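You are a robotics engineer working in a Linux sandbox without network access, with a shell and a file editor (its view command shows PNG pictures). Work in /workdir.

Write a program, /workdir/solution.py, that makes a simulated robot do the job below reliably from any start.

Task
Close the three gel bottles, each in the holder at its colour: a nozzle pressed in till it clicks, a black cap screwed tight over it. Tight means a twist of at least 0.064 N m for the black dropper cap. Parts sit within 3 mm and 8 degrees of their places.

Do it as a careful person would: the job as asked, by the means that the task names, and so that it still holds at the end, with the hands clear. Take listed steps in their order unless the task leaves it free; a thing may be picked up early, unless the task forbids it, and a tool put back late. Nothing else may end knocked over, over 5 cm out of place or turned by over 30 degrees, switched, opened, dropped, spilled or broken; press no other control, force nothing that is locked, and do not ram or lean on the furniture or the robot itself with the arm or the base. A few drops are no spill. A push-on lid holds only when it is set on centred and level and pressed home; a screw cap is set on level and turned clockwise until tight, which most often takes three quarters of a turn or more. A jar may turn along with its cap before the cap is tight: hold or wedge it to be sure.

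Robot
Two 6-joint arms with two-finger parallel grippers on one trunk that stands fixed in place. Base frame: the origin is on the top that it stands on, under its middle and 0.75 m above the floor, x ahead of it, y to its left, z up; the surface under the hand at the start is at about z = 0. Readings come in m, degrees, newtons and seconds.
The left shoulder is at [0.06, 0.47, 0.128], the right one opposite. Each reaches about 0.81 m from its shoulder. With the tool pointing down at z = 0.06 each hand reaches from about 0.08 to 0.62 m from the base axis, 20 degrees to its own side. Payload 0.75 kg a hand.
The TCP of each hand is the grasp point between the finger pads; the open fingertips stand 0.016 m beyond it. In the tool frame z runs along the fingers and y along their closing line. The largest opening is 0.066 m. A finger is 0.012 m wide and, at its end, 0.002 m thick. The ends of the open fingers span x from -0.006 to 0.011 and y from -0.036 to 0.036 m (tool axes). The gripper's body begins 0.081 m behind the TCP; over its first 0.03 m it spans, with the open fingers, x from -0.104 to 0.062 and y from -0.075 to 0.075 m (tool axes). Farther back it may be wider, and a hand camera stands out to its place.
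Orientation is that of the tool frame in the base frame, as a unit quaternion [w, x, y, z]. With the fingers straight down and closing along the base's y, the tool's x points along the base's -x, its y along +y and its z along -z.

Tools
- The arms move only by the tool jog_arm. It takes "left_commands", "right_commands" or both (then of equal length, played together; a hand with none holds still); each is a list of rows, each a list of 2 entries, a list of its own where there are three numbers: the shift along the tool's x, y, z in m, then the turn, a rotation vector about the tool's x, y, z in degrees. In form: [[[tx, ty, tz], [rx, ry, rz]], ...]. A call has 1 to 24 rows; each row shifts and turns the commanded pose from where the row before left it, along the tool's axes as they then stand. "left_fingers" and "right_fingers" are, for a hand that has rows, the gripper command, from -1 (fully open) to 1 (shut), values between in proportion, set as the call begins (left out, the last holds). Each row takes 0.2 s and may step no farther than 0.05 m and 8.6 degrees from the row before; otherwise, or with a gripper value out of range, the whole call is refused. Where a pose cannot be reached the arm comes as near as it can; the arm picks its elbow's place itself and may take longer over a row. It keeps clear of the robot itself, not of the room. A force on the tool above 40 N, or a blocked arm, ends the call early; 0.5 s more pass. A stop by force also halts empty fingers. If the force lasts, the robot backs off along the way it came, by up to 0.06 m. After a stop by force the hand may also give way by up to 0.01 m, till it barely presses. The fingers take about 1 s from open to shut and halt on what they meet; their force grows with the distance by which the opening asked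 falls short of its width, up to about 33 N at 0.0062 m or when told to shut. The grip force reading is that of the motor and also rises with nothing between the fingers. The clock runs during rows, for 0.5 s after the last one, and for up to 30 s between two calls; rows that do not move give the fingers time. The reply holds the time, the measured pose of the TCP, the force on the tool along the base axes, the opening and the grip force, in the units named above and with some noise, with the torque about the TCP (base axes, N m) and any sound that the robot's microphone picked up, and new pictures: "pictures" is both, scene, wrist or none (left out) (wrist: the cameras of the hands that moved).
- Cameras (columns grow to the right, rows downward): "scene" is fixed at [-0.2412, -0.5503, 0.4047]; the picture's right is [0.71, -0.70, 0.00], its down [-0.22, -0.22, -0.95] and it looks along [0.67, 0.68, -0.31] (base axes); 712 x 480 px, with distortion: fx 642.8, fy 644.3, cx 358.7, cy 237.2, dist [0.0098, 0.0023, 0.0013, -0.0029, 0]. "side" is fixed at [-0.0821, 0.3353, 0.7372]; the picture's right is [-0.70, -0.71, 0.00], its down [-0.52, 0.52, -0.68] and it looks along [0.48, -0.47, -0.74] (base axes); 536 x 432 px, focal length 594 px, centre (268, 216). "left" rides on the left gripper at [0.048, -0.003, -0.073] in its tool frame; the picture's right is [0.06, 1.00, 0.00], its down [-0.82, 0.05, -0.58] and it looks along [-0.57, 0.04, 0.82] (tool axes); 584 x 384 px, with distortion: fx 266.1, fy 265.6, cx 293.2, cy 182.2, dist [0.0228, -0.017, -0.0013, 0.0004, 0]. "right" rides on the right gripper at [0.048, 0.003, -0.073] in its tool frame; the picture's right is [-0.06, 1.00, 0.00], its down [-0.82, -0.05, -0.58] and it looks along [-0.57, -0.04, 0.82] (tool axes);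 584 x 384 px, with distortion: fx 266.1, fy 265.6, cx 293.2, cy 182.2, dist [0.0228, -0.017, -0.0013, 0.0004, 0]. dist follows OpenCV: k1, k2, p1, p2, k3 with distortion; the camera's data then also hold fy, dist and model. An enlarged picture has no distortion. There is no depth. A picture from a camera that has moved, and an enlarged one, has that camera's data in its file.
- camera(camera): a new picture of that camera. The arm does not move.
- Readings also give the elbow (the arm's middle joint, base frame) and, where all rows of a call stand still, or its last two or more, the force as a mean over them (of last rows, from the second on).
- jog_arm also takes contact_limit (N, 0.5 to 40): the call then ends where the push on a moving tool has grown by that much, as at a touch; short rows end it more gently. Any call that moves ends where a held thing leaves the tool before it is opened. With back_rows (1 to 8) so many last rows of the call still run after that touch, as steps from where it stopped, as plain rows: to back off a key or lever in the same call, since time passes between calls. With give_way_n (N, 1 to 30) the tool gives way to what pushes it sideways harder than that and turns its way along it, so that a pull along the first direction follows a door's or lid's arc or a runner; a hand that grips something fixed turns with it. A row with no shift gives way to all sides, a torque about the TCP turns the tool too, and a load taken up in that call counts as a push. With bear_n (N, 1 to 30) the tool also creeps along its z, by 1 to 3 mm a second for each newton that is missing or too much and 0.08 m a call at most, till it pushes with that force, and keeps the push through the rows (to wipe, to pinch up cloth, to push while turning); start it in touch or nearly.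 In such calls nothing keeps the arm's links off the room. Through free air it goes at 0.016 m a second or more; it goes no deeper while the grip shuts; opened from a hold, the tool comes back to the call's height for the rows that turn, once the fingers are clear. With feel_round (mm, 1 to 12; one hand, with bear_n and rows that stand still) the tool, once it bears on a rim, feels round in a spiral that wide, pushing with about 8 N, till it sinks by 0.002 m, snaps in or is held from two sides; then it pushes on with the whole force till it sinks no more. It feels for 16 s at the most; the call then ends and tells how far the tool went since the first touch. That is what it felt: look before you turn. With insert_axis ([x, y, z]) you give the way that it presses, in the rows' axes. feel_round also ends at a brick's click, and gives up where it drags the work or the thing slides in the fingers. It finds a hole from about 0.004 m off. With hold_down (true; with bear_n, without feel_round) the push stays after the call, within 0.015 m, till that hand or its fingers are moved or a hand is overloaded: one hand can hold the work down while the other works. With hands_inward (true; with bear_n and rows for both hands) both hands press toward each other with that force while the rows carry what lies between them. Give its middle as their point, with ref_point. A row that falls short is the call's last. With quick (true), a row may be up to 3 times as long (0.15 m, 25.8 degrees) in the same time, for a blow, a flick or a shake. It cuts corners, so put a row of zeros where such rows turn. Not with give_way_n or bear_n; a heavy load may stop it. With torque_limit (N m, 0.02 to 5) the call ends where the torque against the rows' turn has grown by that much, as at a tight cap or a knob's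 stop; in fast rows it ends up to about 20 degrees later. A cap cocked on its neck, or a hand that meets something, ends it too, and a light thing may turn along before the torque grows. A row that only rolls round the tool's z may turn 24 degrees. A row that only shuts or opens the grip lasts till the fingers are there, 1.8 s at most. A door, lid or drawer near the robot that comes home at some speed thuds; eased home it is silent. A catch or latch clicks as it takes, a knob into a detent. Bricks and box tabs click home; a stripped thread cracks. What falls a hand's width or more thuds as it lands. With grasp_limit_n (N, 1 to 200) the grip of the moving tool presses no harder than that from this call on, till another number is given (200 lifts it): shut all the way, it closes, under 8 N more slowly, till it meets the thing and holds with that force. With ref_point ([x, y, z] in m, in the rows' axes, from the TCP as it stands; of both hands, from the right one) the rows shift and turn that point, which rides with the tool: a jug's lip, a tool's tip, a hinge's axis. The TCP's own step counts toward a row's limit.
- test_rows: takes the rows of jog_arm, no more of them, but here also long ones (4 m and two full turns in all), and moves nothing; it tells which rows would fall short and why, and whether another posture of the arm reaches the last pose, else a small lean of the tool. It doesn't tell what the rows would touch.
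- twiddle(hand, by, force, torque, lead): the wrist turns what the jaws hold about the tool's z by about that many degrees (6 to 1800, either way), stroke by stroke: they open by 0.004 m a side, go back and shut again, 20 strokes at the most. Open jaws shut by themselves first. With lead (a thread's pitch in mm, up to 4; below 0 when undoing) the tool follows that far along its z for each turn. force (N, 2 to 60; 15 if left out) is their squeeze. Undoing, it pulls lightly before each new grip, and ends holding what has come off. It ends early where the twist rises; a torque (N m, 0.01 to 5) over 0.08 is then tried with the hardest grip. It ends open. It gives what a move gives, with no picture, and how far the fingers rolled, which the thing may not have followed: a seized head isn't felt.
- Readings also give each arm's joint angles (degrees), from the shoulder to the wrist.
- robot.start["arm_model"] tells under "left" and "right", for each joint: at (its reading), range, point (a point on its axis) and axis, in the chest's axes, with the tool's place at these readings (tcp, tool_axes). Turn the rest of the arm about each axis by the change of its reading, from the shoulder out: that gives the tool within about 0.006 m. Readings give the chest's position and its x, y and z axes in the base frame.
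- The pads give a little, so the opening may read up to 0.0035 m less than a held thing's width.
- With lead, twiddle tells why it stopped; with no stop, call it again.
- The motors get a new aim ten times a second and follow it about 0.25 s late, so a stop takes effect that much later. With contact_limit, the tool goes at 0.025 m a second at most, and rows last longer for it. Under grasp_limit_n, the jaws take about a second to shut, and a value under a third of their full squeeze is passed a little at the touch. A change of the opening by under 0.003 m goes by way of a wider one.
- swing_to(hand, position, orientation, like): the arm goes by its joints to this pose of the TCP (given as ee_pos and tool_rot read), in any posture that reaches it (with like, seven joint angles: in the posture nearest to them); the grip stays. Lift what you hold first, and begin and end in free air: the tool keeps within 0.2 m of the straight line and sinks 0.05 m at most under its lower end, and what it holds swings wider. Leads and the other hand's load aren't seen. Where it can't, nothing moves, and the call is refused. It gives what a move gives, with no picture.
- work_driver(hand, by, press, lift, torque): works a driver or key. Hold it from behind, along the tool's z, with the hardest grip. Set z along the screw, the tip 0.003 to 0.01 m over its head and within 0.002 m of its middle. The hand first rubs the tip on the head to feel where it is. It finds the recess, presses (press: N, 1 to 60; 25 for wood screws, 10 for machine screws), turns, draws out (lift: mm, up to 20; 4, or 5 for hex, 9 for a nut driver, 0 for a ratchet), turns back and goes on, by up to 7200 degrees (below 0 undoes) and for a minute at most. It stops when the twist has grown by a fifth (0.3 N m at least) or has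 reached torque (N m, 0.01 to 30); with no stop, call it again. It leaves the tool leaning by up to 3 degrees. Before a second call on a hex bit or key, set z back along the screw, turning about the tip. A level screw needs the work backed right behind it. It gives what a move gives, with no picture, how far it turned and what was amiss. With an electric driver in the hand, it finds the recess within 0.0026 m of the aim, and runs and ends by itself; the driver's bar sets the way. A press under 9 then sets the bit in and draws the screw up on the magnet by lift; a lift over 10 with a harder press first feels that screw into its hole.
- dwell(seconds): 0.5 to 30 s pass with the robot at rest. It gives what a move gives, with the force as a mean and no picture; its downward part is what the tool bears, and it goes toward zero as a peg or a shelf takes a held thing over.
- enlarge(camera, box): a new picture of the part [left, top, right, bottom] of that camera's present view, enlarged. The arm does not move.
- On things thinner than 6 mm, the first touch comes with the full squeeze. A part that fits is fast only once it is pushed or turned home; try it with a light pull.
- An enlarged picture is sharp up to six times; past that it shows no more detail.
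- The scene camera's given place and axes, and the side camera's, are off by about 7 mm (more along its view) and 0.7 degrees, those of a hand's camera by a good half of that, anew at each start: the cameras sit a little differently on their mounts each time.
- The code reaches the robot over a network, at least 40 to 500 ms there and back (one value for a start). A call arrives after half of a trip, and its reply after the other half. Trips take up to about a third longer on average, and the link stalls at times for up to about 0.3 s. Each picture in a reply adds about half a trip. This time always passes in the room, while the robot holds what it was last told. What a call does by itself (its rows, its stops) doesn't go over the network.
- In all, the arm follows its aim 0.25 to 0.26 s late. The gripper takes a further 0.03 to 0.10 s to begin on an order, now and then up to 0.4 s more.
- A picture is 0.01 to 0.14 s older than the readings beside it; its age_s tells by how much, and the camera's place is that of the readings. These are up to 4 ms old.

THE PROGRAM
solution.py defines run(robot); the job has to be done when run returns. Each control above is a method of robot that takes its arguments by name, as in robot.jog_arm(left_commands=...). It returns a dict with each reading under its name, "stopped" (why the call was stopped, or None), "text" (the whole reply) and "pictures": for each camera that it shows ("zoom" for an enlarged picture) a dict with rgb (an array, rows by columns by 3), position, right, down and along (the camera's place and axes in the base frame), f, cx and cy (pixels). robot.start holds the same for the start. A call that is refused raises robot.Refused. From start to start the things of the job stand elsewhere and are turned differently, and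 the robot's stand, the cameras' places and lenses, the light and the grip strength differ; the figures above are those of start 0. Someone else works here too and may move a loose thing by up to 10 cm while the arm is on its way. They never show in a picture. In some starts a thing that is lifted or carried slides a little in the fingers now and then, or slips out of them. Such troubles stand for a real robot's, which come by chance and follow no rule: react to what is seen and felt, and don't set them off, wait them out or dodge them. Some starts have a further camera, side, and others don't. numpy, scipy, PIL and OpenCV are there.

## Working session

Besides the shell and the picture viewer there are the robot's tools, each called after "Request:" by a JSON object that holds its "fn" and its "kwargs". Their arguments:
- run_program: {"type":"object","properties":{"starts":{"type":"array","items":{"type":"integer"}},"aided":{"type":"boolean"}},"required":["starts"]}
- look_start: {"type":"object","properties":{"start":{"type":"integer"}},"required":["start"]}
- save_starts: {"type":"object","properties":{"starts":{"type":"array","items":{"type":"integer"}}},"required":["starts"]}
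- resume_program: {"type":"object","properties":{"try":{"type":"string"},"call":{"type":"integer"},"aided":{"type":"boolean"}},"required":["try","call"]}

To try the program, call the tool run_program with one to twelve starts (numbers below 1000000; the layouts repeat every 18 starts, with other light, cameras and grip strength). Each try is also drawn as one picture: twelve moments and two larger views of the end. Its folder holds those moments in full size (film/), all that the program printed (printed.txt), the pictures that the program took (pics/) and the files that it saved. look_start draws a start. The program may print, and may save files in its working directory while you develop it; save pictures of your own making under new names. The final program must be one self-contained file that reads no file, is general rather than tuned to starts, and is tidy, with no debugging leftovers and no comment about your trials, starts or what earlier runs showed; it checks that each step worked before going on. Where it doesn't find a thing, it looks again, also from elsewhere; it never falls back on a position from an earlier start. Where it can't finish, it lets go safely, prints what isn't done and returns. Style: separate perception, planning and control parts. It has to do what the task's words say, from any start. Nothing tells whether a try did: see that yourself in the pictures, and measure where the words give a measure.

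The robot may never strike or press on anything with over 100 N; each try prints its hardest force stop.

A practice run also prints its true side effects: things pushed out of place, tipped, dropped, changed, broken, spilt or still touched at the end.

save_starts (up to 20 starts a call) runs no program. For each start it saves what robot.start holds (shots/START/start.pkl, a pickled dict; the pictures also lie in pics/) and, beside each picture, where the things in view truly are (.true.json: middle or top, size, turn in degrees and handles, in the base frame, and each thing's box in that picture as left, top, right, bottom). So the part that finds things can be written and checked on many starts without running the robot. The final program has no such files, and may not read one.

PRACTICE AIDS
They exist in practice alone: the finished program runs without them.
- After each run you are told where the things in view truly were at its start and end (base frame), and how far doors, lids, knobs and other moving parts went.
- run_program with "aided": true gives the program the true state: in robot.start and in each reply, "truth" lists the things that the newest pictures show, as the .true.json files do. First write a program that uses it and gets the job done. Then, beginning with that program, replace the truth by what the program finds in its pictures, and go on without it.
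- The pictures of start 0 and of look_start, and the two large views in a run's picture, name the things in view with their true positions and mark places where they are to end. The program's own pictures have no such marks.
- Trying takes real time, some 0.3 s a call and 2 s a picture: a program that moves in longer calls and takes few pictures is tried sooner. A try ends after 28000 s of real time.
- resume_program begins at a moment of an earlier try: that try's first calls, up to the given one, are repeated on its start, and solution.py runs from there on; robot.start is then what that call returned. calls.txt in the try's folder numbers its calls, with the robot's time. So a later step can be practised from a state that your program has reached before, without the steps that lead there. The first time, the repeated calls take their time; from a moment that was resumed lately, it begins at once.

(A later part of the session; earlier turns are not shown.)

```bash
cd /workdir; wc -l dev/src/*; cat dev/src/00_head* dev/src/10_things*
```

```text
   176 dev/src/00_head.py
   304 dev/src/10_things.py
   712 dev/src/20_perception.py
   349 dev/src/30_planning.py
   191 dev/src/40_control.py
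   475 dev/src/50_job.py
  2207 total
"""Close three gel bottles: stand each in its pocket, click a nozzle in, screw a cap on.

Parts of this file: geometry, perception, planning, control, and the job that ties them together.
Lengths are in metres and angles in radians unless a name says otherwise.
"""
import copy
import itertools
from collections import Counter
from dataclasses import dataclass, field, replace

import cv2
import numpy as np
from scipy import ndimage
from scipy.spatial.transform import Rotation

cv2.setNumThreads(1)

MM = 1e-3
DEG = np.pi / 180
SIDES = ("left", "right")
COLOURS = ("red", "green", "blue")


# ======================================================================================
# Geometry
# ======================================================================================

UP = np.array([0.0, 0.0, 1.0])
DOWN = np.diag([-1.0, 1.0, -1.0])


def unit(v):
    return v / np.maximum(np.linalg.norm(v, axis=-1, keepdims=True), 1e-12)


def turn(vector):
    """Rotation matrices of rotation vectors."""
    vector = np.asarray(vector, float)
    return Rotation.from_rotvec(vector.reshape(-1, 3)).as_matrix().reshape(vector.shape[:-1] + (3, 3))


def turn_vector(matrix):
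    return Rotation.from_matrix(matrix).as_rotvec()


def about(axis, angle):
    """Rotation matrices about the x, y or z axis (0, 1, 2)."""
    angle = np.asarray(angle, float)
    i, j = (axis + 1) % 3, (axis + 2) % 3
    out = np.zeros(angle.shape + (3, 3))
    out[..., axis, axis] = 1
    out[..., i, i] = out[..., j, j] = np.cos(angle)
    out[..., j, i] = np.sin(angle)
    out[..., i, j] = -out[..., j, i]
    return out


def frame(rotation=np.eye(3), position=(0, 0, 0)):
    """Homogeneous transforms; both arguments may be stacks."""
    rotation, position = np.asarray(rotation, float), np.asarray(position, float)
    out = np.zeros(np.broadcast_shapes(rotation.shape[:-2], position.shape[:-1]) + (4, 4))
    out[..., :3, :3] = rotation
    out[..., :3, 3] = position
    out[..., 3, 3] = 1
    return out


def level_frame(x, y, z, yaw=0.0):
    return frame(about(2, yaw), (x, y, z))


def inverse(pose):
    back = np.swapaxes(pose[..., :3, :3], -1, -2)
    return frame(back, -(back @ pose[..., :3, 3, None])[..., 0])


def apply(pose, points):
    """Points carried by a pose, or by each pose of a stack."""
    points = np.asarray(points, float)
    if pose.ndim == 2:
        return points @ pose[:3, :3].T + pose[:3, 3]
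    return points @ np.swapaxes(pose[..., :3, :3], -1, -2) + pose[..., None, :3, 3]


def shifted(pose, offset):
    out = pose.copy()
    out[..., :3, 3] += offset
    return out


def nudged(pose, step, centre=None):
    """A pose shifted by step[:3] and turned by step[3:] about a centre (base axes)."""
    centre = pose[:3, 3] if centre is None else centre
    rotation = turn(step[3:])
    return frame(rotation @ pose[:3, :3], centre + rotation @ (pose[:3, 3] - centre) + step[:3])


def difference(pose, base):
    """The step that nudges base into pose."""
    return np.r_[pose[:3, 3] - base[:3, 3], turn_vector(pose[:3, :3] @ base[:3, :3].T)]


def heading(pose):
    return np.arctan2(pose[1, 0], pose[0, 0])


def lean(pose):
    """Angle between a pose's z axis and the vertical."""
    return np.arccos(np.clip(pose[..., 2, 2], -1, 1))


def wrap(angle, period=2 * np.pi):
    return (angle + period / 2) % period - period / 2


def align(a, b):
    """The least rotation that takes direction a to direction b."""
    normal = np.cross(a, b)
    return turn(unit(normal) * np.arctan2(np.linalg.norm(normal), a @ b))


class Chain:
    """Kinematics of one arm: waist, shoulder, elbow and a three-joint wrist."""

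    JOINTS = [0, 1, 3, 4, 5, 6]

    def __init__(self, start, side):
        model = start["arm_model"][side]
        chest = frame(np.array(start["chest axes"]).T, start["chest position"])
        points = apply(chest, np.array(model["point"])[self.JOINTS])
        at = np.array(model["at"])[self.JOINTS] * DEG
        self.limits = np.array(model["range"])[self.JOINTS] * DEG
        self.sign = np.sign(model["axis"][0][2])
        self.shoulder = points[1]
        self.upper = about(1, -at[1]) @ about(2, -self.sign * at[0]) @ (points[2] - points[1]) * (1, 0, 1)
        self.fore = np.linalg.norm(points[4] - points[2])
        self.hand = np.linalg.norm(apply(chest, model["tcp"]) - points[4])

    def links(self, q):
        """Tool pose, elbow, wrist and joint axes at the joint angles q (one set or a stack)."""
        q = np.asarray(q, float)
        waist = about(2, self.sign * q[..., 0])
        upper = waist @ about(1, q[..., 1])
        fore = upper @ about(1, q[..., 2])
        roll = fore @ about(2, self.sign * q[..., 3])
        tool = roll @ about(1, q[..., 4]) @ about(2, self.sign * q[..., 5])
        elbow = self.shoulder + upper @ self.upper
        wrist = elbow + fore[..., 2] * self.fore
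        axes = np.stack([self.sign * waist[..., 2], waist[..., 1], waist[..., 1],
                         self.sign * fore[..., 2], roll[..., 1], self.sign * tool[..., 2]], -2)
        return frame(tool, wrist + tool[..., 2] * self.hand), elbow, wrist, axes

    def pose(self, q):
        return self.links(q)[0]

    def jacobian(self, q, point):
        """How a point that rides on the tool moves with each joint."""
        _, elbow, wrist, axes = self.links(q)
        return np.cross(axes, point - np.array([self.shoulder, self.shoulder, elbow, wrist, wrist, wrist])).T

    def joints(self, pose):
        """Joint angles for tool poses, elbow up and wrist bent down; NaN where out of reach."""
        wrist = pose[..., :3, 3] - pose[..., :3, 2] * self.hand - self.shoulder
        azimuth = np.arctan2(wrist[..., 1], wrist[..., 0])
        span, upper = np.linalg.norm(wrist, axis=-1), np.linalg.norm(self.upper)
        offset = np.arctan2(self.upper[0], self.upper[2])
        with np.errstate(invalid="ignore"):
            bend = np.arccos((span ** 2 - upper ** 2 - self.fore ** 2) / (2 * upper * self.fore))
        rise = np.arctan2(self.fore * np.sin(bend), upper + self.fore * np.cos(bend))
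        shoulder = np.arccos(wrist[..., 2] / span) - rise - offset
        elbow = bend + offset
        rest = about(1, -shoulder - elbow) @ about(2, -azimuth) @ pose[..., :3, :3]
        return np.stack([self.sign * azimuth, shoulder, elbow,
                         self.sign * np.arctan2(rest[..., 1, 2], rest[..., 0, 2]),
                         np.arccos(np.clip(rest[..., 2, 2], -1, 1)),
                         self.sign * np.arctan2(rest[..., 2, 1], -rest[..., 2, 0])], -1)


# ======================================================================================
# The things of the job
# ======================================================================================

BOARD_SIZE, BOARD_TOP = (0.5, 0.26), 0.009
RACK_SIZE, RACK_TOP, RACK_AHEAD = (0.132, 0.027), 0.021, 0.080
RACK_HOLES, RACK_FLOOR = (-0.048, 0.0, 0.048), 0.012
HOLDER_SIZE, HOLDER_TOP = (0.192, 0.064), 0.035
POCKET_ALONG = {"green": -0.062, "red": 0.0, "blue": 0.062}
POCKET_ACROSS, POCKET_WIDTH, POCKET_FLOOR = 0.0037, 0.0363, 0.015
DOT_ACROSS, DOT_RADIUS = -0.0234, 0.0065
LEAFLET_SIZE, LEAFLET_FOOT, LEAFLET_SLOPE = (0.42, 0.297), 0.007, 60 * DEG

# How a surface looks: brightness of a wall, extra brightness when it faces up, strength of its colour.
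WHITE, BLACK, PAINT, BORE = (0.6, 0.4, 0), (0.05, 0, 0), (0.55, 0, 1), (0.3, 0, 0)
BACKGROUND = (0.58, 0, 0)

# Weights of red, green and blue that bring out a step in brightness or in a colour.
BRIGHT = np.array([0.2, 0.3, 0.5])
TINT = {"red": np.array([0.25, -0.6, 0]), "green": np.array([-0.6, 0.25, 0]),
        "blue": np.array([-0.6, 0, 0.25]), None: np.zeros(3)}
GREY_ON_WOOD = np.array([-0.45, 0.08, 0.62])


def ring(z, half_x, half_y=None, corner=None, centre=(0, 0)):
    """Corners of a level circle or rounded rectangle, anticlockwise."""
    half_y = half_x if half_y is None else half_y
    corner = half_x if corner is None else corner
    angle = (np.arange(32) + 0.5) * np.pi / 16
    way = np.c_[np.cos(angle), np.sin(angle)]
    flat = np.sign(way) * (half_x - corner, half_y - corner) + way * corner * 1.003 + centre
    return np.c_[flat, np.full(32, z)]


def rectangle(z, size, centre=(0, 0)):
    return np.c_[np.array([(-1, -1), (1, -1), (1, 1), (-1, 1)]) * size / 2 + centre, np.full(4, z)]


def along(corners, spacing):
    """Evenly spaced points on a line through corners, with their tangents and the stretch they lie on."""
    steps = np.diff(corners, axis=0)
    ends = np.r_[0, np.cumsum(np.linalg.norm(steps, axis=1))]
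    count = max(1, round(ends[-1] / spacing))
    at = (np.arange(count) + 0.5) * ends[-1] / count
    stretch = np.searchsorted(ends, at) - 1
    tangents = unit(steps[stretch])
    return corners[stretch] + tangents * (at - ends[stretch])[:, None], tangents, stretch


@dataclass
class Edges:
    """Points on a model's edges, with the colour step from the right of each edge to its left (zero: any step)."""
    points: np.ndarray
    tangents: np.ndarray
    steps: np.ndarray

    def __getitem__(self, chosen):
        return Edges(self.points[chosen], self.tangents[chosen], self.steps[chosen])

    def __add__(self, other):
        return Edges(np.vstack([self.points, other.points]), np.vstack([self.tangents, other.tangents]),
                     np.vstack([self.steps, other.steps]))

    @property
    def strengths(self):
        return np.where(self.steps.any(1), np.linalg.norm(self.steps, axis=1), 0.6)

    def contrast(self, steps):
        """How much of the steps seen at these points is of the kind expected."""
        return np.where(self.steps.any(1), (steps * unit(self.steps)).sum(-1), np.linalg.norm(steps, axis=-1))


def outline(corners, spacing, step, closed=True):
    points, tangents, _ = along(np.vstack([corners, corners[:1]]) if closed else corners, spacing)
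    return Edges(points, tangents, np.tile(step, (len(points), 1)))


class Solid:
    """A union of convex pieces, each spanned by two rings, that can predict its edges in a picture."""

    def __init__(self, spacing, pieces):
        self.looks = np.array([look for _, _, look in pieces] + [BACKGROUND])
        self.corners = np.array([np.vstack(piece[:2]) for piece in pieces])
        normals, offsets, samples = [], [], []
        for index, (low, high, _) in enumerate(pieces):
            walls = unit(np.cross(np.roll(low, -1, 0) - low, high - low))
            normals.append(np.vstack([walls, -UP, UP]))
            offsets.append(np.r_[(walls * low).sum(1), -low[0, 2], high[0, 2]])
            first = index * (len(low) + 2)
            for lid, corners in enumerate((low, high), len(low)):
                points, tangents, wall = along(np.vstack([corners, corners[:1]]), spacing)
                samples += [(*sample, first + k, first + lid, True) for *sample, k in zip(points, tangents, wall)]
            for k in range(len(low)):
                points, tangents, _ = along(np.array([low[k], high[k]]), spacing)
                samples += [(*sample, first + k, first + (k - 1) % len(low), False)
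                            for sample in zip(points, tangents)]
        self.normals, self.offsets = np.array(normals, np.float32), np.array(offsets, np.float32)
        self.points, self.tangents, self.face_a, self.face_b, self.sharp = map(np.array, zip(*samples))

    def cast(self, eye, targets, up):
        """For rays from the eye to targets: the share of the way to the first hit, and how the hit looks."""
        rates = self.normals @ (targets - eye).T.astype(np.float32)
        room = (self.offsets - self.normals @ eye - 0.03 * MM).astype(np.float32)
        with np.errstate(divide="ignore", invalid="ignore"):
            shares = room[..., None] / rates
        entries = np.where(rates < 0, shares, -np.inf)
        entry = entries.max(1)
        entry[entry > np.where(rates > 0, shares, np.inf).min(1)] = np.inf
        piece, ray = entry.argmin(0), np.arange(len(targets))
        facing = np.maximum(self.normals[piece, entries[piece, :, ray].argmax(1)] @ up, 0)
        look = self.looks[np.where(np.isfinite(entry[piece, ray]), piece, -1)]
        return entry[piece, ray], np.c_[look[:, 0] + look[:, 1] * facing, look[:, 2]]

    def contours(self, eye, up):
        """The edges that show from a place, whatever the light; eye and up are given in the solid's frame."""
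        front = (self.normals @ eye > self.offsets).ravel()
        a, b = front[self.face_a], front[self.face_b]
        chosen = np.flatnonzero(np.where(self.sharp, a | b, a != b))
        chosen = chosen[self.cast(eye, self.points[chosen], up)[0] > 0.997]
        chosen = chosen[np.abs((unit(eye - self.points[chosen]) * self.tangents[chosen]).sum(1)) < 0.95]
        return Edges(self.points[chosen], self.tangents[chosen], np.zeros((len(chosen), 3)))

    def edges(self, eye, up, colour):
        """The contours that stand out under a light from above."""
        edges = self.contours(eye, up)
        across = 0.3 * MM * unit(np.cross(eye - edges.points, edges.tangents))
        left, right = np.split(self.cast(eye, np.vstack([edges.points + across, edges.points - across]), up)[1], 2)
        step, size = left - right, np.abs(left - right) @ (1, 0.5)
        edges.steps = (step[:, :1] * BRIGHT + step[:, 1:] * TINT[colour]) / np.maximum(size, 0.4)[:, None]
        return edges[size > 0.15]


def turned(look, *sections):
    """Pieces of a round body from sections (low z, low radius, high z, high radius) in millimetres."""
    return [(ring(z0 * MM, r0 * MM), ring(z1 * MM, r1 * MM), look) for z0, r0, z1, r1 in sections]


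def block(look, z0, z1, half_x, half_y, corner):
    return [(*(ring(z * MM, half_x * MM, half_y * MM, corner * MM) for z in (z0, z1)), look)]


@dataclass(eq=False)
class Kind:
    """A sort of part. Its frame has the origin under its foot and z along its axis."""
    name: str
    solid: Solid
    length: float
    radius: float
    bulk: float             # height of the middle of its bulk
    seat: float             # height of its foot over the bottle's, once it is in place
    mouth: float            # how far above its seat it enters the close fit
    loose: float            # how far above its seat it rests before it is fastened
    detail: float           # size of the smallest feature that tells where it is
    sure: float             # score above which a fit needs no second opinion
    width: float            # where the fingers hold it
    held_openings: tuple    # the range in which the opening reads in a sound grip
    squeeze: float          # newtons
    grip_heights: tuple     # for a grip along its axis, and for one from the side
    lying: float            # its tilt when it lies on a flat floor
    rights_itself: float    # a tilt at which it may be let go and still comes to stand
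    square: bool = False


def nozzle_pieces(z):
    return turned(WHITE, (z, 5, z + 2.5, 6.2), (z + 2.5, 6.2, z + 9, 6.2), (z + 9, 8.75, z + 11.5, 8.75),
                  (z + 11.5, 7, z + 20, 7), (z + 20, 3.8, z + 32, 1.6))


BOTTLE_PIECES = block(PAINT, 0, 56, 17, 17, 3) + turned(PAINT, (56, 16, 62, 10.5)) + turned(WHITE, (62, 9.5, 76, 9.5))
BOTTLE = Kind(
    "bottle", Solid(3 * MM, BOTTLE_PIECES + turned(BORE, (70, 6.5, 76.1, 6.5))),
    length=76 * MM, radius=17 * MM, bulk=30 * MM, seat=0.0, mouth=20 * MM, loose=0.0, detail=2 * MM, sure=0.8,
    width=34 * MM, held_openings=(30 * MM, 37 * MM), squeeze=20, grip_heights=(44 * MM, 34 * MM),
    lying=90 * DEG, rights_itself=0.0, square=True)
NOZZLE = Kind(
    "nozzle", Solid(1.5 * MM, nozzle_pieces(0)),
    length=32 * MM, radius=8.75 * MM, bulk=13 * MM, seat=67 * MM, mouth=9 * MM, loose=5 * MM, detail=1 * MM, sure=0.68,
    width=14 * MM, held_openings=(10.5 * MM, 18 * MM), squeeze=200, grip_heights=(18.8 * MM, 18.4 * MM),
    lying=101.6 * DEG, rights_itself=8 * DEG)
CAP = Kind(
    "cap", Solid(2.2 * MM, turned(BLACK, (0, 12.9, 24, 12.9), (24, 12.9, 26.5, 12), (26.5, 12, 28, 10),
                                  (28, 8.3, 41.5, 7.3), (41.5, 7.3, 43, 6))),
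    length=43 * MM, radius=12.9 * MM, bulk=17 * MM, seat=63 * MM, mouth=15 * MM, loose=4 * MM, detail=1.8 * MM,
    sure=0.92, width=25.8 * MM, held_openings=(22 * MM, 28 * MM), squeeze=20, grip_heights=(12 * MM, 14 * MM),
    lying=90 * DEG, rights_itself=0.0)
KINDS = (BOTTLE, NOZZLE, CAP)
NOZZLE_HOLE = outline(ring(NOZZLE.length, 0.7 * MM), 0.25 * MM, -1.5 * BRIGHT)
BOTTLE_WITH_NOZZLE = replace(BOTTLE, solid=Solid(2 * MM, BOTTLE_PIECES + nozzle_pieces(NOZZLE.seat / MM)))


@dataclass(eq=False)
class Part:
    kind: Kind
    colour: str
    pose: np.ndarray
    score: float = 0.0
    sunk: float = 0.0       # how much of it, from the foot up, is hidden in something else
    shaded: bool = False    # a nozzle in the hand's shadow, darker or brighter than what is around it

    @property
    def middle(self):
        return apply(self.pose, UP * self.kind.bulk)

    @property
    def upright(self):
        return lean(self.pose) < 8 * DEG

    def edges(self, view, pose):
        """Its edges in a view, were it at a pose."""
        eye, up, solid = apply(inverse(pose), view.eye), pose[2, :3], self.kind.solid
        edges = solid.contours(eye, up) if self.shaded else solid.edges(eye, up, self.colour)
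        if self.shaded and unit(eye - UP * NOZZLE.length)[2] > 0.6:
            edges = edges + NOZZLE_HOLE
        return edges[edges.points[:, 2] >= self.sunk]

    def __str__(self):
        return f"{self.colour} {self.kind.name}" if self.colour else self.kind.name


@dataclass
class Scene:
    """What is known of the room. The fixtures' frames lie on the table, z up."""
    holder: np.ndarray
    board: np.ndarray = None
    leaflet: np.ndarray = None
    loose: list = field(default_factory=list)
    stacks: dict = field(default_factory=lambda: {colour: [] for colour in COLOURS})
    vacant: list = field(default_factory=list)      # places where a part was looked for in vain
    blocked: list = field(default_factory=list)     # places where a part could not be put down

    @property
    def parts(self):
        return sum(self.stacks.values(), self.loose)

    def seat(self, kind, colour):
        """Where a part belongs in the stack of a colour."""
        if kind is BOTTLE:
            return self.holder @ level_frame(POCKET_ALONG[colour], POCKET_ACROSS, POCKET_FLOOR)
        return shifted(self.stacks[colour][0].pose, UP * kind.seat)

    def lacking(self, kind):
        """The colours whose stack is ready for a part of this kind."""
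        return [colour for colour, stack in self.stacks.items() if len(stack) == KINDS.index(kind)]

    def seated(self, part):
        """The colour of the stack on which a loose part already stands, if any."""
        for colour in self.lacking(part.kind):
            x, y, z = apply(inverse(self.seat(part.kind, colour)), part.pose[:3, 3])
            if part.colour in (None, colour) and part.upright and np.hypot(x, y) < 6 * MM and abs(z) < 10 * MM:
                return colour
        return None

    def missing(self, held=None):
        """Kind, colour and number of the parts whose places are not known."""
        known = [(part.kind, part.colour) for part in self.parts + [held] if part]
        needed = [(BOTTLE, colour, 1) for colour in COLOURS] + [(CAP, None, 3), (NOZZLE, None, 3)]
        return [(kind, colour, count - known.count((kind, colour))) for kind, colour, count in needed
                if known.count((kind, colour)) < count]

    def move_holder(self, pose):
        for part in sum(self.stacks.values(), []):
            part.pose = pose @ inverse(self.holder) @ part.pose
        self.holder = pose

    def floor(self, point):
        """Height of what an upright part would stand on at a point."""
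        x, y, _ = apply(inverse(self.holder), point)
        if abs(x) < HOLDER_SIZE[0] / 2 and abs(y) < HOLDER_SIZE[1] / 2:
            gaps = np.abs(x - np.array(list(POCKET_ALONG.values()))).min(), abs(y - POCKET_ACROSS)
            return POCKET_FLOOR if max(gaps) < POCKET_WIDTH / 2 else HOLDER_TOP
        x, y, _ = apply(inverse(self.board), point)
        if np.hypot(np.abs(x - np.array(RACK_HOLES)).min(), y - RACK_AHEAD) < 5 * MM:
            return RACK_FLOOR
        if abs(x) < RACK_SIZE[0] / 2 and abs(y - RACK_AHEAD) < RACK_SIZE[1] / 2:
            return RACK_TOP
        return BOARD_TOP if abs(x) < BOARD_SIZE[0] / 2 and abs(y) < BOARD_SIZE[1] / 2 else 0.0


LEAFLET_FACE = frame(about(0, LEAFLET_SLOPE), (0, 0, LEAFLET_FOOT))
LEAFLET_CORNERS = apply(LEAFLET_FACE, rectangle(0, LEAFLET_SIZE, (0, LEAFLET_SIZE[1] / 2)))

FIXTURE_EDGES = {
    "holder": sum((outline(rectangle(HOLDER_TOP, (POCKET_WIDTH,) * 2, (x, POCKET_ACROSS)), 4 * MM, -BRIGHT)
                   + outline(ring(HOLDER_TOP, DOT_RADIUS, centre=(x, DOT_ACROSS)), 2.5 * MM, TINT[colour])
                   for colour, x in POCKET_ALONG.items()),
                  outline(rectangle(HOLDER_TOP, HOLDER_SIZE), 4 * MM, BRIGHT)),
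    "board": sum((outline(ring(RACK_TOP, 6.8 * MM, centre=(x, RACK_AHEAD)), 4 * MM, -BRIGHT) for x in RACK_HOLES),
                 outline(rectangle(BOARD_TOP, BOARD_SIZE), 8 * MM, GREY_ON_WOOD)),
    "leaflet": outline(LEAFLET_CORNERS[[3, 0, 1, 2]], 12 * MM, BRIGHT, closed=False),
}

# One finger in the tool frame, y counted outward from the fingertip: the corners that outline it in
# the hand's camera, and rectangles (z, x from, x to, y from, y to) that enclose it.
FINGER_OUTLINE = np.array([(-19.5, 4.7, -36), (-1.7, 0, 15.6), (8.2, 0, 15.6), (8.2, 2, 15.6), (13.4, 12.8, -10)]) * MM
FINGER_SECTIONS = np.array([(15.6, -2, 8.2, 0, 2), (-10, -11, 13.4, 2.3, 13), (-45, -23, 24, 5.5, 27),
                            (-70, -23, 24, 7, 27)]) * MM
WIDE_OPEN = 0.066
GRIP_DEPTH = 11.6 * MM      # a held part's axis crosses the fingers this far beyond the TCP


def finger(points, opening, side):
    return (points + (0, opening / 2, 0)) * (1, side, 1)
```

```bash
cd /workdir; cat dev/src/50_job*
```

```text
# ======================================================================================
# The job
# ======================================================================================

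# Tool poses of the left hand for a look around (x, y, z, yaw, tilt); the right hand's mirror them.
SWEEP = [(0.16, 0.38, 0.21, -70, 20), (0.36, 0.38, 0.21, -90, 0), (0.36, 0.22, 0.21, -90, 0),
         (0.38, 0.10, 0.22, 180, 0), (0.16, 0.12, 0.21, -90, -10), (0.12, 0.24, 0.21, -30, 0),
         (0.28, 0.10, 0.23, 0, -10), (0.34, 0.04, 0.21, 90, -10)]
SWEEP_VARIANTS = [(0, 0, 0, 0, 0), (0, 0.03, -0.03, 35, 0), (0.02, 0.02, 0.03, -35, 10)]
PARKED = (0.24, 0.40, 0.26, 0, 0)

# Where to try the mouth of a pocket or a neck, in tool axes from where it was seen.
TRIALS = np.array([(0, 0, 0), (1.4, 0, 0), (-1.4, 0, 0), (0, 1.2, 0), (0, -1.2, 0), (2.8, 0, 0), (-2.8, 0, 0)]) * MM

THREAD = 720 * DEG          # length of the cap's thread
TIGHT_TWIST = 0.11          # N m beyond friction: well over what is asked, and less than turns the holder
ENOUGH_TWIST = 0.075
TROUBLES = 10               # mishaps that are put up with for each kind of part
MOVES = 40                  # moves that are spent on each kind of part at most


def mirrored(side, x, y, z, yaw, tilt):
    sign = 1 if side == "left" else -1
    return frame(about(2, sign * yaw * DEG) @ DOWN @ about(1, -tilt * DEG), (x, sign * y, z))


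@dataclass
class Hold:
    """A part between an arm's fingers, and its pose in the tool frame."""
    arm: Arm
    part: Part
    pose: np.ndarray
    engaged: bool = False   # on its seat, where lifting it might take the bottle along

    @property
    def load(self):
        return apply(self.pose, self.part.kind.solid.corners[:, ::4].reshape(-1, 3))

    def located(self):
        self.part.pose = self.arm.pose @ self.pose
        return self.part

    def tool_for(self, target):
        return target @ inverse(self.pose)

    def height_over(self, target):
        return self.located().pose[2, 3] - target[2, 3]

    def feel(self):
        low, high = self.part.kind.held_openings
        if not low < self.arm.opening < high:
            raise Trouble(f"the {self.part} is not firmly between the fingers")

    def look(self):
        """Check how the part lies in the fingers. Returns the picture without the part."""
        view = self.arm.look()
        self.feel()
        seen = in_hand(self.located(), view)
        if seen.score < 0.5:
            raise Trouble(f"the {self.part} has turned in the fingers")
        self.pose = inverse(view.tool) @ seen.pose
        return masked([view], [self.located()])[0]


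class Job:
    def __init__(self, robot):
        self.arms = {side: Arm(robot, side) for side in SIDES}
        self.models = {side: arm.model for side, arm in self.arms.items()}
        self.parked = {side: mirrored(side, *PARKED) for side in SIDES}
        self.variants = itertools.cycle(SWEEP_VARIANTS)
        self.scene = None
        self.hold = None
        self.focus = None       # where to look after a mishap; None for everywhere

    # ---- Getting about

    def room(self, arm, without=()):
        return Room(self.scene, without, [self.parked[side] for side in SIDES if side != arm.side])

    def planner(self, part, colour):
        return Planner(self.models, self.scene, part, colour, self.parked)

    def go(self, arm, q):
        load = self.hold.load if self.hold and self.hold.arm is arm else np.zeros((0, 3))
        paths = route(arm.model, self.room(arm), arm.q, q, arm.opening, load) if np.isfinite(q).all() else None
        if paths is None:
            raise NoWay(f"no free way for the {arm.side} arm")
        arm.follow(*(path for path in paths if len(path) > 1))

    def park(self, arm):
        if np.linalg.norm(arm.pose[:3, 3] - self.parked[arm.side][:3, 3]) > 0.03:
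            self.go(arm, arm.model.joints(self.parked[arm.side]))

    def take(self, side):
        """One arm, once the other is out of its way."""
        self.park(self.arms[SIDES[side == "left"]])
        return self.arms[side]

    def withdraw(self, arm):
        """Open the fingers a little, back them off, and open them wide."""
        arm.relax()
        arm.grip(min(arm.opening + 13 * MM, WIDE_OPEN))
        arm.slide(backed_off(arm.pose))
        arm.grip(WIDE_OPEN)

    # ---- Looking

    def picture_from(self, arm, q):
        """A list of one picture, or of none if the arm cannot get there."""
        try:
            self.go(arm, q)
        except NoWay:
            return []
        return masked([arm.look()], [self.hold.located()] if self.hold else [])

    def look_at(self, point, distance, count, side=None):
        """Pictures of a point from differing sides."""
        views = []
        for side in [side] if side else SIDES[::1 if point[1] > 0 else -1]:
            arm = self.arms[side]
            places, ways, costs = viewpoints(arm.model, self.room(arm), point, distance)
            while len(views) < count and np.isfinite(costs).any():
                best = (costs + 0.3 * np.abs(places - arm.q).max(1)).argmin()
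                costs = costs + 8 * np.maximum(0.7 - np.linalg.norm(ways - ways[best], axis=1), 0)
                costs[best] = np.inf
                views += self.picture_from(self.take(side), places[best])
        return views

    def sweep(self):
        """Pictures of the whole table, each time from somewhat different places."""
        views, variant = [], next(self.variants)
        for side in SIDES:
            arm = self.take(side)
            for place in np.add(SWEEP, variant):
                views += self.picture_from(arm, arm.model.joints(mirrored(side, *place)))
        return views

    def survey(self):
        """Calibrate the arms and find everything."""
        for _ in SWEEP_VARIANTS:
            views = self.sweep()
            for pair in holder_dots(views)[:1]:
                for side in SIDES[::-1]:
                    views += self.look_at(pair.holder[:3, 3] + UP * HOLDER_TOP, 0.25, 2, side)
                self.scene = Calibration(self.models, views).solve()
            if self.scene:
                break
            for model in self.models.values():
                model.errors = np.zeros(9)
        else:
            raise Trouble("the holder cannot be found")
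        review(self.scene, views)
        for _ in SWEEP_VARIANTS[1:]:
            if self.scene.missing():
                views += self.sweep()
                review(self.scene, views)

    def look_closer(self, part):
        """Make sure how a part lies."""
        self.focus = part.middle
        views = self.look_at(part.middle, 0.17, 3)
        seen = settle(scan(part, views, 2 * part.kind.detail, 2 * MM), views, self.scene) if views[1:] else part
        if seen.score < part.kind.sure - 0.1:
            seen = max(seen, examine(part.kind, part.colour, part.middle, views, self.scene), key=lambda p: p.score)
        self.update(part, seen if seen.score > LIKELY else None)

    def update(self, part, seen):
        """Note where a loose part has been seen, or that it is gone."""
        if not seen:
            self.scene.loose.remove(part)
            self.scene.vacant.append(part.middle)
            raise Trouble(f"the {part} is not where it was")
        part.pose, part.score = seen.pose, seen.score

    # ---- Picking and putting

    def choose(self, kind):
        """The next part to move, the colour of its stack, and the move."""
        pairs = [(part, colour) for colour in self.scene.lacking(kind) for part in self.scene.loose
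                 if part.kind is kind and part.colour in (None, colour)]
        pairs.sort(key=lambda pair: (not pair[0].upright,
                                     np.linalg.norm(pair[0].middle - self.scene.seat(kind, pair[1])[:3, 3])))
        for part in dict.fromkeys(part for part, _ in pairs):
            if not part.upright:
                self.look_closer(part)
            for colour in [colour for other, colour in pairs if other is part]:
                move = self.planner(part, colour).next_move()
                if move:
                    return part, colour, move
        self.focus = None
        raise Trouble(f"there is no way to grip a {kind.name}" if pairs else f"a {kind.name} is missing")

    def grasp(self, part, move):
        arm, kind, pads = self.take(move.side), part.kind, UP * GRIP_DEPTH
        spin, grip = frame(about(2, move.spin)), grip_pose(kind, np.array(move.slant))
        self.focus = part.middle
        self.go(arm, arm.model.joints(backed_off(part.pose @ spin @ grip)))
        self.update(part, confirm(part, [arm.look()], self.scene))
        self.scene.loose.remove(part)
        arm.grip(ready_opening(kind))
        arm.approach(part.pose @ spin @ grip)
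        arm.trim(pads, apply(part.pose @ spin @ grip, pads), 0.7 * MM, 1 * MM)
        hold = Hold(arm, part, centred(inverse(arm.pose) @ part.pose @ spin, inverse(grip)))
        arm.grip(0, kind.squeeze)
        hold.feel()
        if move.last and arm.opening > kind.width + 0.7 * MM:
            raise Trouble(f"the {part} is not gripped squarely")
        self.hold = hold

    def lift(self):
        arm = self.hold.arm
        arm.slide(shifted(arm.pose, UP * HOVER))
        self.hold.look()

    def carry(self, tool):
        """Bring the hand with the held part to a pose. Returns a picture from there."""
        arm = self.hold.arm
        self.focus = tool[:3, 3]
        self.go(arm, arm.model.joints(tool))
        return self.hold.look()

    def put(self, target):
        """Set the held part down on the table or the board."""
        self.carry(self.hold.tool_for(shifted(target, UP * HOVER)))
        self.set_down(target)

    def set_down(self, target):
        hold, arm = self.hold, self.hold.arm
        self.scene.blocked.append(target[:3, 3])
        arm.approach(hold.tool_for(shifted(target, UP * 2 * MM)))
        self.scene.blocked.pop()
        arm.bear(2.5)
        hold.feel()
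        part = hold.located()
        if lean(target) < 20 * DEG:
            part.pose = level_frame(*part.middle[:2], self.scene.floor(part.middle), heading(part.pose))
        self.release(self.scene.loose)

    def release(self, pile):
        arm, part, self.hold = self.hold.arm, self.hold.part, None
        pile.append(part)
        self.withdraw(arm)

    # ---- Assembly

    def sight_seat(self, colour, yaw):
        """Hover beside the held part's seat, so that the camera looks down on it, and tell where it is."""
        hold, scene, kind = self.hold, self.scene, self.hold.part.kind
        for _ in range(3):
            tool = hold.tool_for(scene.seat(kind, colour) @ level_frame(0, 0, kind.mouth + 34 * MM, yaw))
            if kind is not BOTTLE:
                aside = np.array([tool @ frame(position=(-x * MM, 0, 0)) for x in (24, 16, 8, 0)])
                tool = aside[(strain(hold.arm.model, self.room(hold.arm), aside, kind.width) + np.arange(4)).argmin()]
            view = self.carry(tool)
            if not (track_holder(scene, [view]) if kind is BOTTLE else track_stack(scene, colour, view)):
                break
            seat = scene.seat(kind, colour) @ frame(about(2, yaw))
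            if np.linalg.norm((seat - hold.located().pose)[:2, 3]) < 40 * MM:
                return seat
        raise Trouble("the holder is not where it was")

    def insert(self, colour, target):
        """Lower the held part into its pocket, or into or over the bottle's neck."""
        hold, arm, kind = self.hold, self.hold.arm, self.hold.part.kind
        seat = self.sight_seat(colour, heading(inverse(self.scene.seat(kind, colour)) @ target))
        if np.pi - lean(hold.pose) > 12 * DEG:
            raise Trouble(f"the {hold.part} has turned in the fingers")
        if kind is not BOTTLE:
            arm.slide(hold.tool_for(shifted(seat, UP * (kind.mouth + 27 * MM))))
        foot, move = hold.pose[:3, 3], arm.approach
        for offset in TRIALS:
            move(hold.tool_for(shifted(seat, UP * (kind.mouth + 5 * MM))))
            mouth, move = apply(seat, UP * kind.mouth) + arm.pose[:3, :3] @ offset, arm.slide
            arm.trim(foot, mouth - arm.way_down(foot) * 5 * MM, 0.5 * MM, 1.5 * MM)
            arm.sounds = ""
            arm.lower(hold.height_over(seat) - kind.mouth + 2.5 * MM)
            arm.bear(3.5)
            hold.feel()
            if self.click_in(seat) if kind is NOZZLE else self.sink_in(seat):
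                return
        raise Trouble(f"the {hold.part} does not go in")

    def sink_in(self, seat):
        """Let a bottle or a cap down till it rests. Tells whether it got in."""
        hold, kind = self.hold, self.hold.part.kind
        if kind.loose + 4 * MM < hold.height_over(seat) < kind.mouth - 3 * MM:
            hold.arm.slide(hold.tool_for(shifted(seat, UP * (kind.loose + 2 * MM))), pace=0.15, free=False)
            hold.arm.bear(3)
        return hold.height_over(seat) < kind.loose + 5.5 * MM

    def click_in(self, seat):
        """Press a nozzle home, and no harder than it takes. Tells whether it got there."""
        hold = self.hold
        for force in (9, 13, 17, 21, 25):
            if "snap" in hold.arm.sounds or (force > 17 and hold.height_over(seat) > NOZZLE.mouth - 2 * MM):
                break
            hold.arm.press(force)
        return "snap" in hold.arm.sounds or hold.height_over(seat) < 3 * MM

    def stroke(self, room_to_turn, twists, step):
        """Turn the held cap step by step till it is tight or the wrist is at its end. Tells which, and how far."""
        arm, turned_by, loaded = self.hold.arm, 0.0, 0
        for count in itertools.count():
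            angle = 3 * DEG if loaded else step(turned_by)
            if turned_by + angle > room_to_turn:
                return False, turned_by
            if count % 12 == 0:
                arm.press(3)
            friction = np.median(twists)
            arm.roll(angle)
            turned_by += angle
            twists.append(arm.twist)
            loaded = loaded + 1 if arm.twist - friction > ENOUGH_TWIST else 0
            if loaded and arm.steady_twist() - friction > (TIGHT_TWIST if loaded < 6 else ENOUGH_TWIST):
                return True, turned_by

    def wind_back(self, room):
        """Open the fingers, turn the hand back, and see the cap from two sides on the way."""
        hold, arm = self.hold, self.hold.arm
        cap = replace(hold.part, pose=level_frame(*hold.located().pose[:3, 3]))
        arm.relax()
        arm.grip(ready_opening(CAP))
        back, views = stroke_range(arm.model, room, arm.q, ready_opening(CAP))[0], []
        for angle in (min(back + np.pi, 0), max(back, -np.pi)):
            arm.roll(angle)
            views.append(arm.look())
        cap = refine(cap, views, spread(3 * MM, 0.5 * DEG))
        hold.pose = inverse(arm.pose) @ level_frame(*cap.pose[:3, 3])

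    def regrip(self):
        """Close the fingers on the cap again, with the hand level and centred on it."""
        hold, arm, pads = self.hold, self.hold.arm, UP * GRIP_DEPTH
        cap = hold.located().pose
        middle = apply(cap, UP * CAP.grip_heights[0])
        if np.pi - lean(arm.pose) > 1.5 * DEG:
            arm.slide(frame(align(arm.pose[:3, 2], -UP) @ arm.pose[:3, :3], middle) @ frame(position=-pads), pace=0.1)
        arm.trim(pads, middle, 0.6 * MM, 2 * MM)
        hold.pose = inverse(arm.pose) @ cap
        arm.grip(0, CAP.squeeze)
        hold.feel()

    def screw(self, colour):
        """Turn the held cap tight. If it grows tight before the thread is used up, a fresh grip must bear that out."""
        arm, twists, total, was_tight = self.hold.arm, [0.03] * 3, 0.0, False
        room = self.room(arm, self.scene.stacks[colour])

        def step(turned_by):
            near_end = was_tight and turned_by < 30 * DEG or -60 * DEG < total + turned_by - THREAD < 60 * DEG
            return (5 if near_end else 10) * DEG

        for _ in range(25):
            tight, angle = self.stroke(stroke_range(arm.model, room, arm.q, ready_opening(CAP))[1], twists, step)
            total += angle
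            self.wind_back(room)
            if tight and (total > 0.92 * THREAD or was_tight and angle < 30 * DEG):
                if self.hold.height_over(self.scene.seat(CAP, colour)) < CAP.loose:
                    return
            if total > 2 * THREAD:
                break
            was_tight = tight
            self.regrip()
        raise Trouble("the cap does not get tight")

    def advance(self, kind):
        """Make one move: bring a part to its stack and fasten it there, or to a place from where that is easier."""
        part, colour, move = self.choose(kind)
        seated = self.scene.seated(part)
        self.grasp(part, move)
        if seated:
            self.hold.engaged, colour = True, seated
            if kind is NOZZLE and not self.click_in(self.scene.seat(kind, colour)):
                raise Trouble("the nozzle does not click")
        else:
            self.lift()
            if not move.last:
                return self.put(move.target)
            self.insert(colour, move.target)
            self.hold.engaged = True
        if kind is CAP:
            self.screw(colour)
        part.pose = self.scene.seat(kind, colour)
        self.release(self.scene.stacks[colour])

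    # ---- The whole

    def get_clear(self):
        """Take the hands away from the work after a mishap."""
        if self.hold:
            arm = self.hold.arm
            arm.rest()
            if arm.opening < 1.5 * MM:
                self.hold, self.focus = None, arm.pose[:3, 3]
            elif self.hold.engaged:
                self.hold.located()
                self.release(self.scene.loose)
            else:
                arm.slide(shifted(arm.pose, UP * max(0.16 - arm.pose[2, 3], 0.01)))
        for arm in self.arms.values():
            if arm.opening < WIDE_OPEN - 2 * MM and not (self.hold and self.hold.arm is arm):
                self.withdraw(arm)

    def let_go(self):
        """Put down what is still held, on a free spot."""
        hold = self.hold
        colour = hold.part.colour or next(colour for colour in COLOURS if self.scene.stacks[colour])
        target = self.planner(hold.part, colour).resting_place(hold.arm.side, inverse(hold.pose))
        if target is None:
            raise Trouble(f"there is no room for the {hold.part}")
        self.go(hold.arm, hold.arm.model.joints(hold.tool_for(shifted(target, UP * HOVER))))
        self.set_down(target)

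    def recover(self, thorough):
        """Get clear, look at how things are now, and put down what is still held."""
        self.get_clear()
        side, views = self.hold and self.hold.arm.side, []
        if self.focus is not None:
            views = self.look_at(np.r_[self.focus[:2], HOLDER_TOP], 0.26, 4, side)
        if not self.hold and (thorough or not views):
            views += self.sweep()
        if views:
            review(self.scene, views, self.hold and self.hold.part)
        if self.hold:
            self.let_go()

    def work(self):
        """Go on till every stack is complete, or patience with what it lacks is at an end."""
        moves, troubles, in_a_row = Counter(), Counter(), 0

        def due():
            return next((kind for kind in KINDS
                         if self.scene.lacking(kind) and moves[kind] < MOVES and troubles[kind] < TROUBLES), None)

        while kind := due():
            try:
                if in_a_row:
                    self.recover(thorough=in_a_row > 1)
                    kind = due() or kind
                moves[kind] += 1
                self.advance(kind)
                in_a_row = 0
            except Trouble as trouble:
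                print(f"Looking again: {trouble}.")
                troubles[kind] += 1
                in_a_row += 1

    def retire(self):
        """Leave nothing in the hands, and the hands clear of everything."""
        for _ in range(3):
            try:
                self.get_clear()
                if self.hold:
                    self.let_go()
                for arm in self.arms.values():
                    self.park(arm)
                return
            except Trouble as trouble:
                print(f"Trying another way to leave: {trouble}.")

    def undone(self):
        stacks = self.scene.stacks if self.scene else dict.fromkeys(COLOURS, [])
        wants = ("is not in the holder", "has no nozzle clicked in", "has no cap screwed tight")
        return [f"the {colour} bottle {want}" for colour, stack in stacks.items() for want in wants[len(stack):]]


def run(robot):
    job = Job(robot)
    try:
        job.survey()
        job.work()
    except Trouble as trouble:
        print(f"Giving up: {trouble}.")
    job.retire()
    print(f"Not done: {'; '.join(job.undone())}." if job.undone() else "All three bottles are closed.")
```

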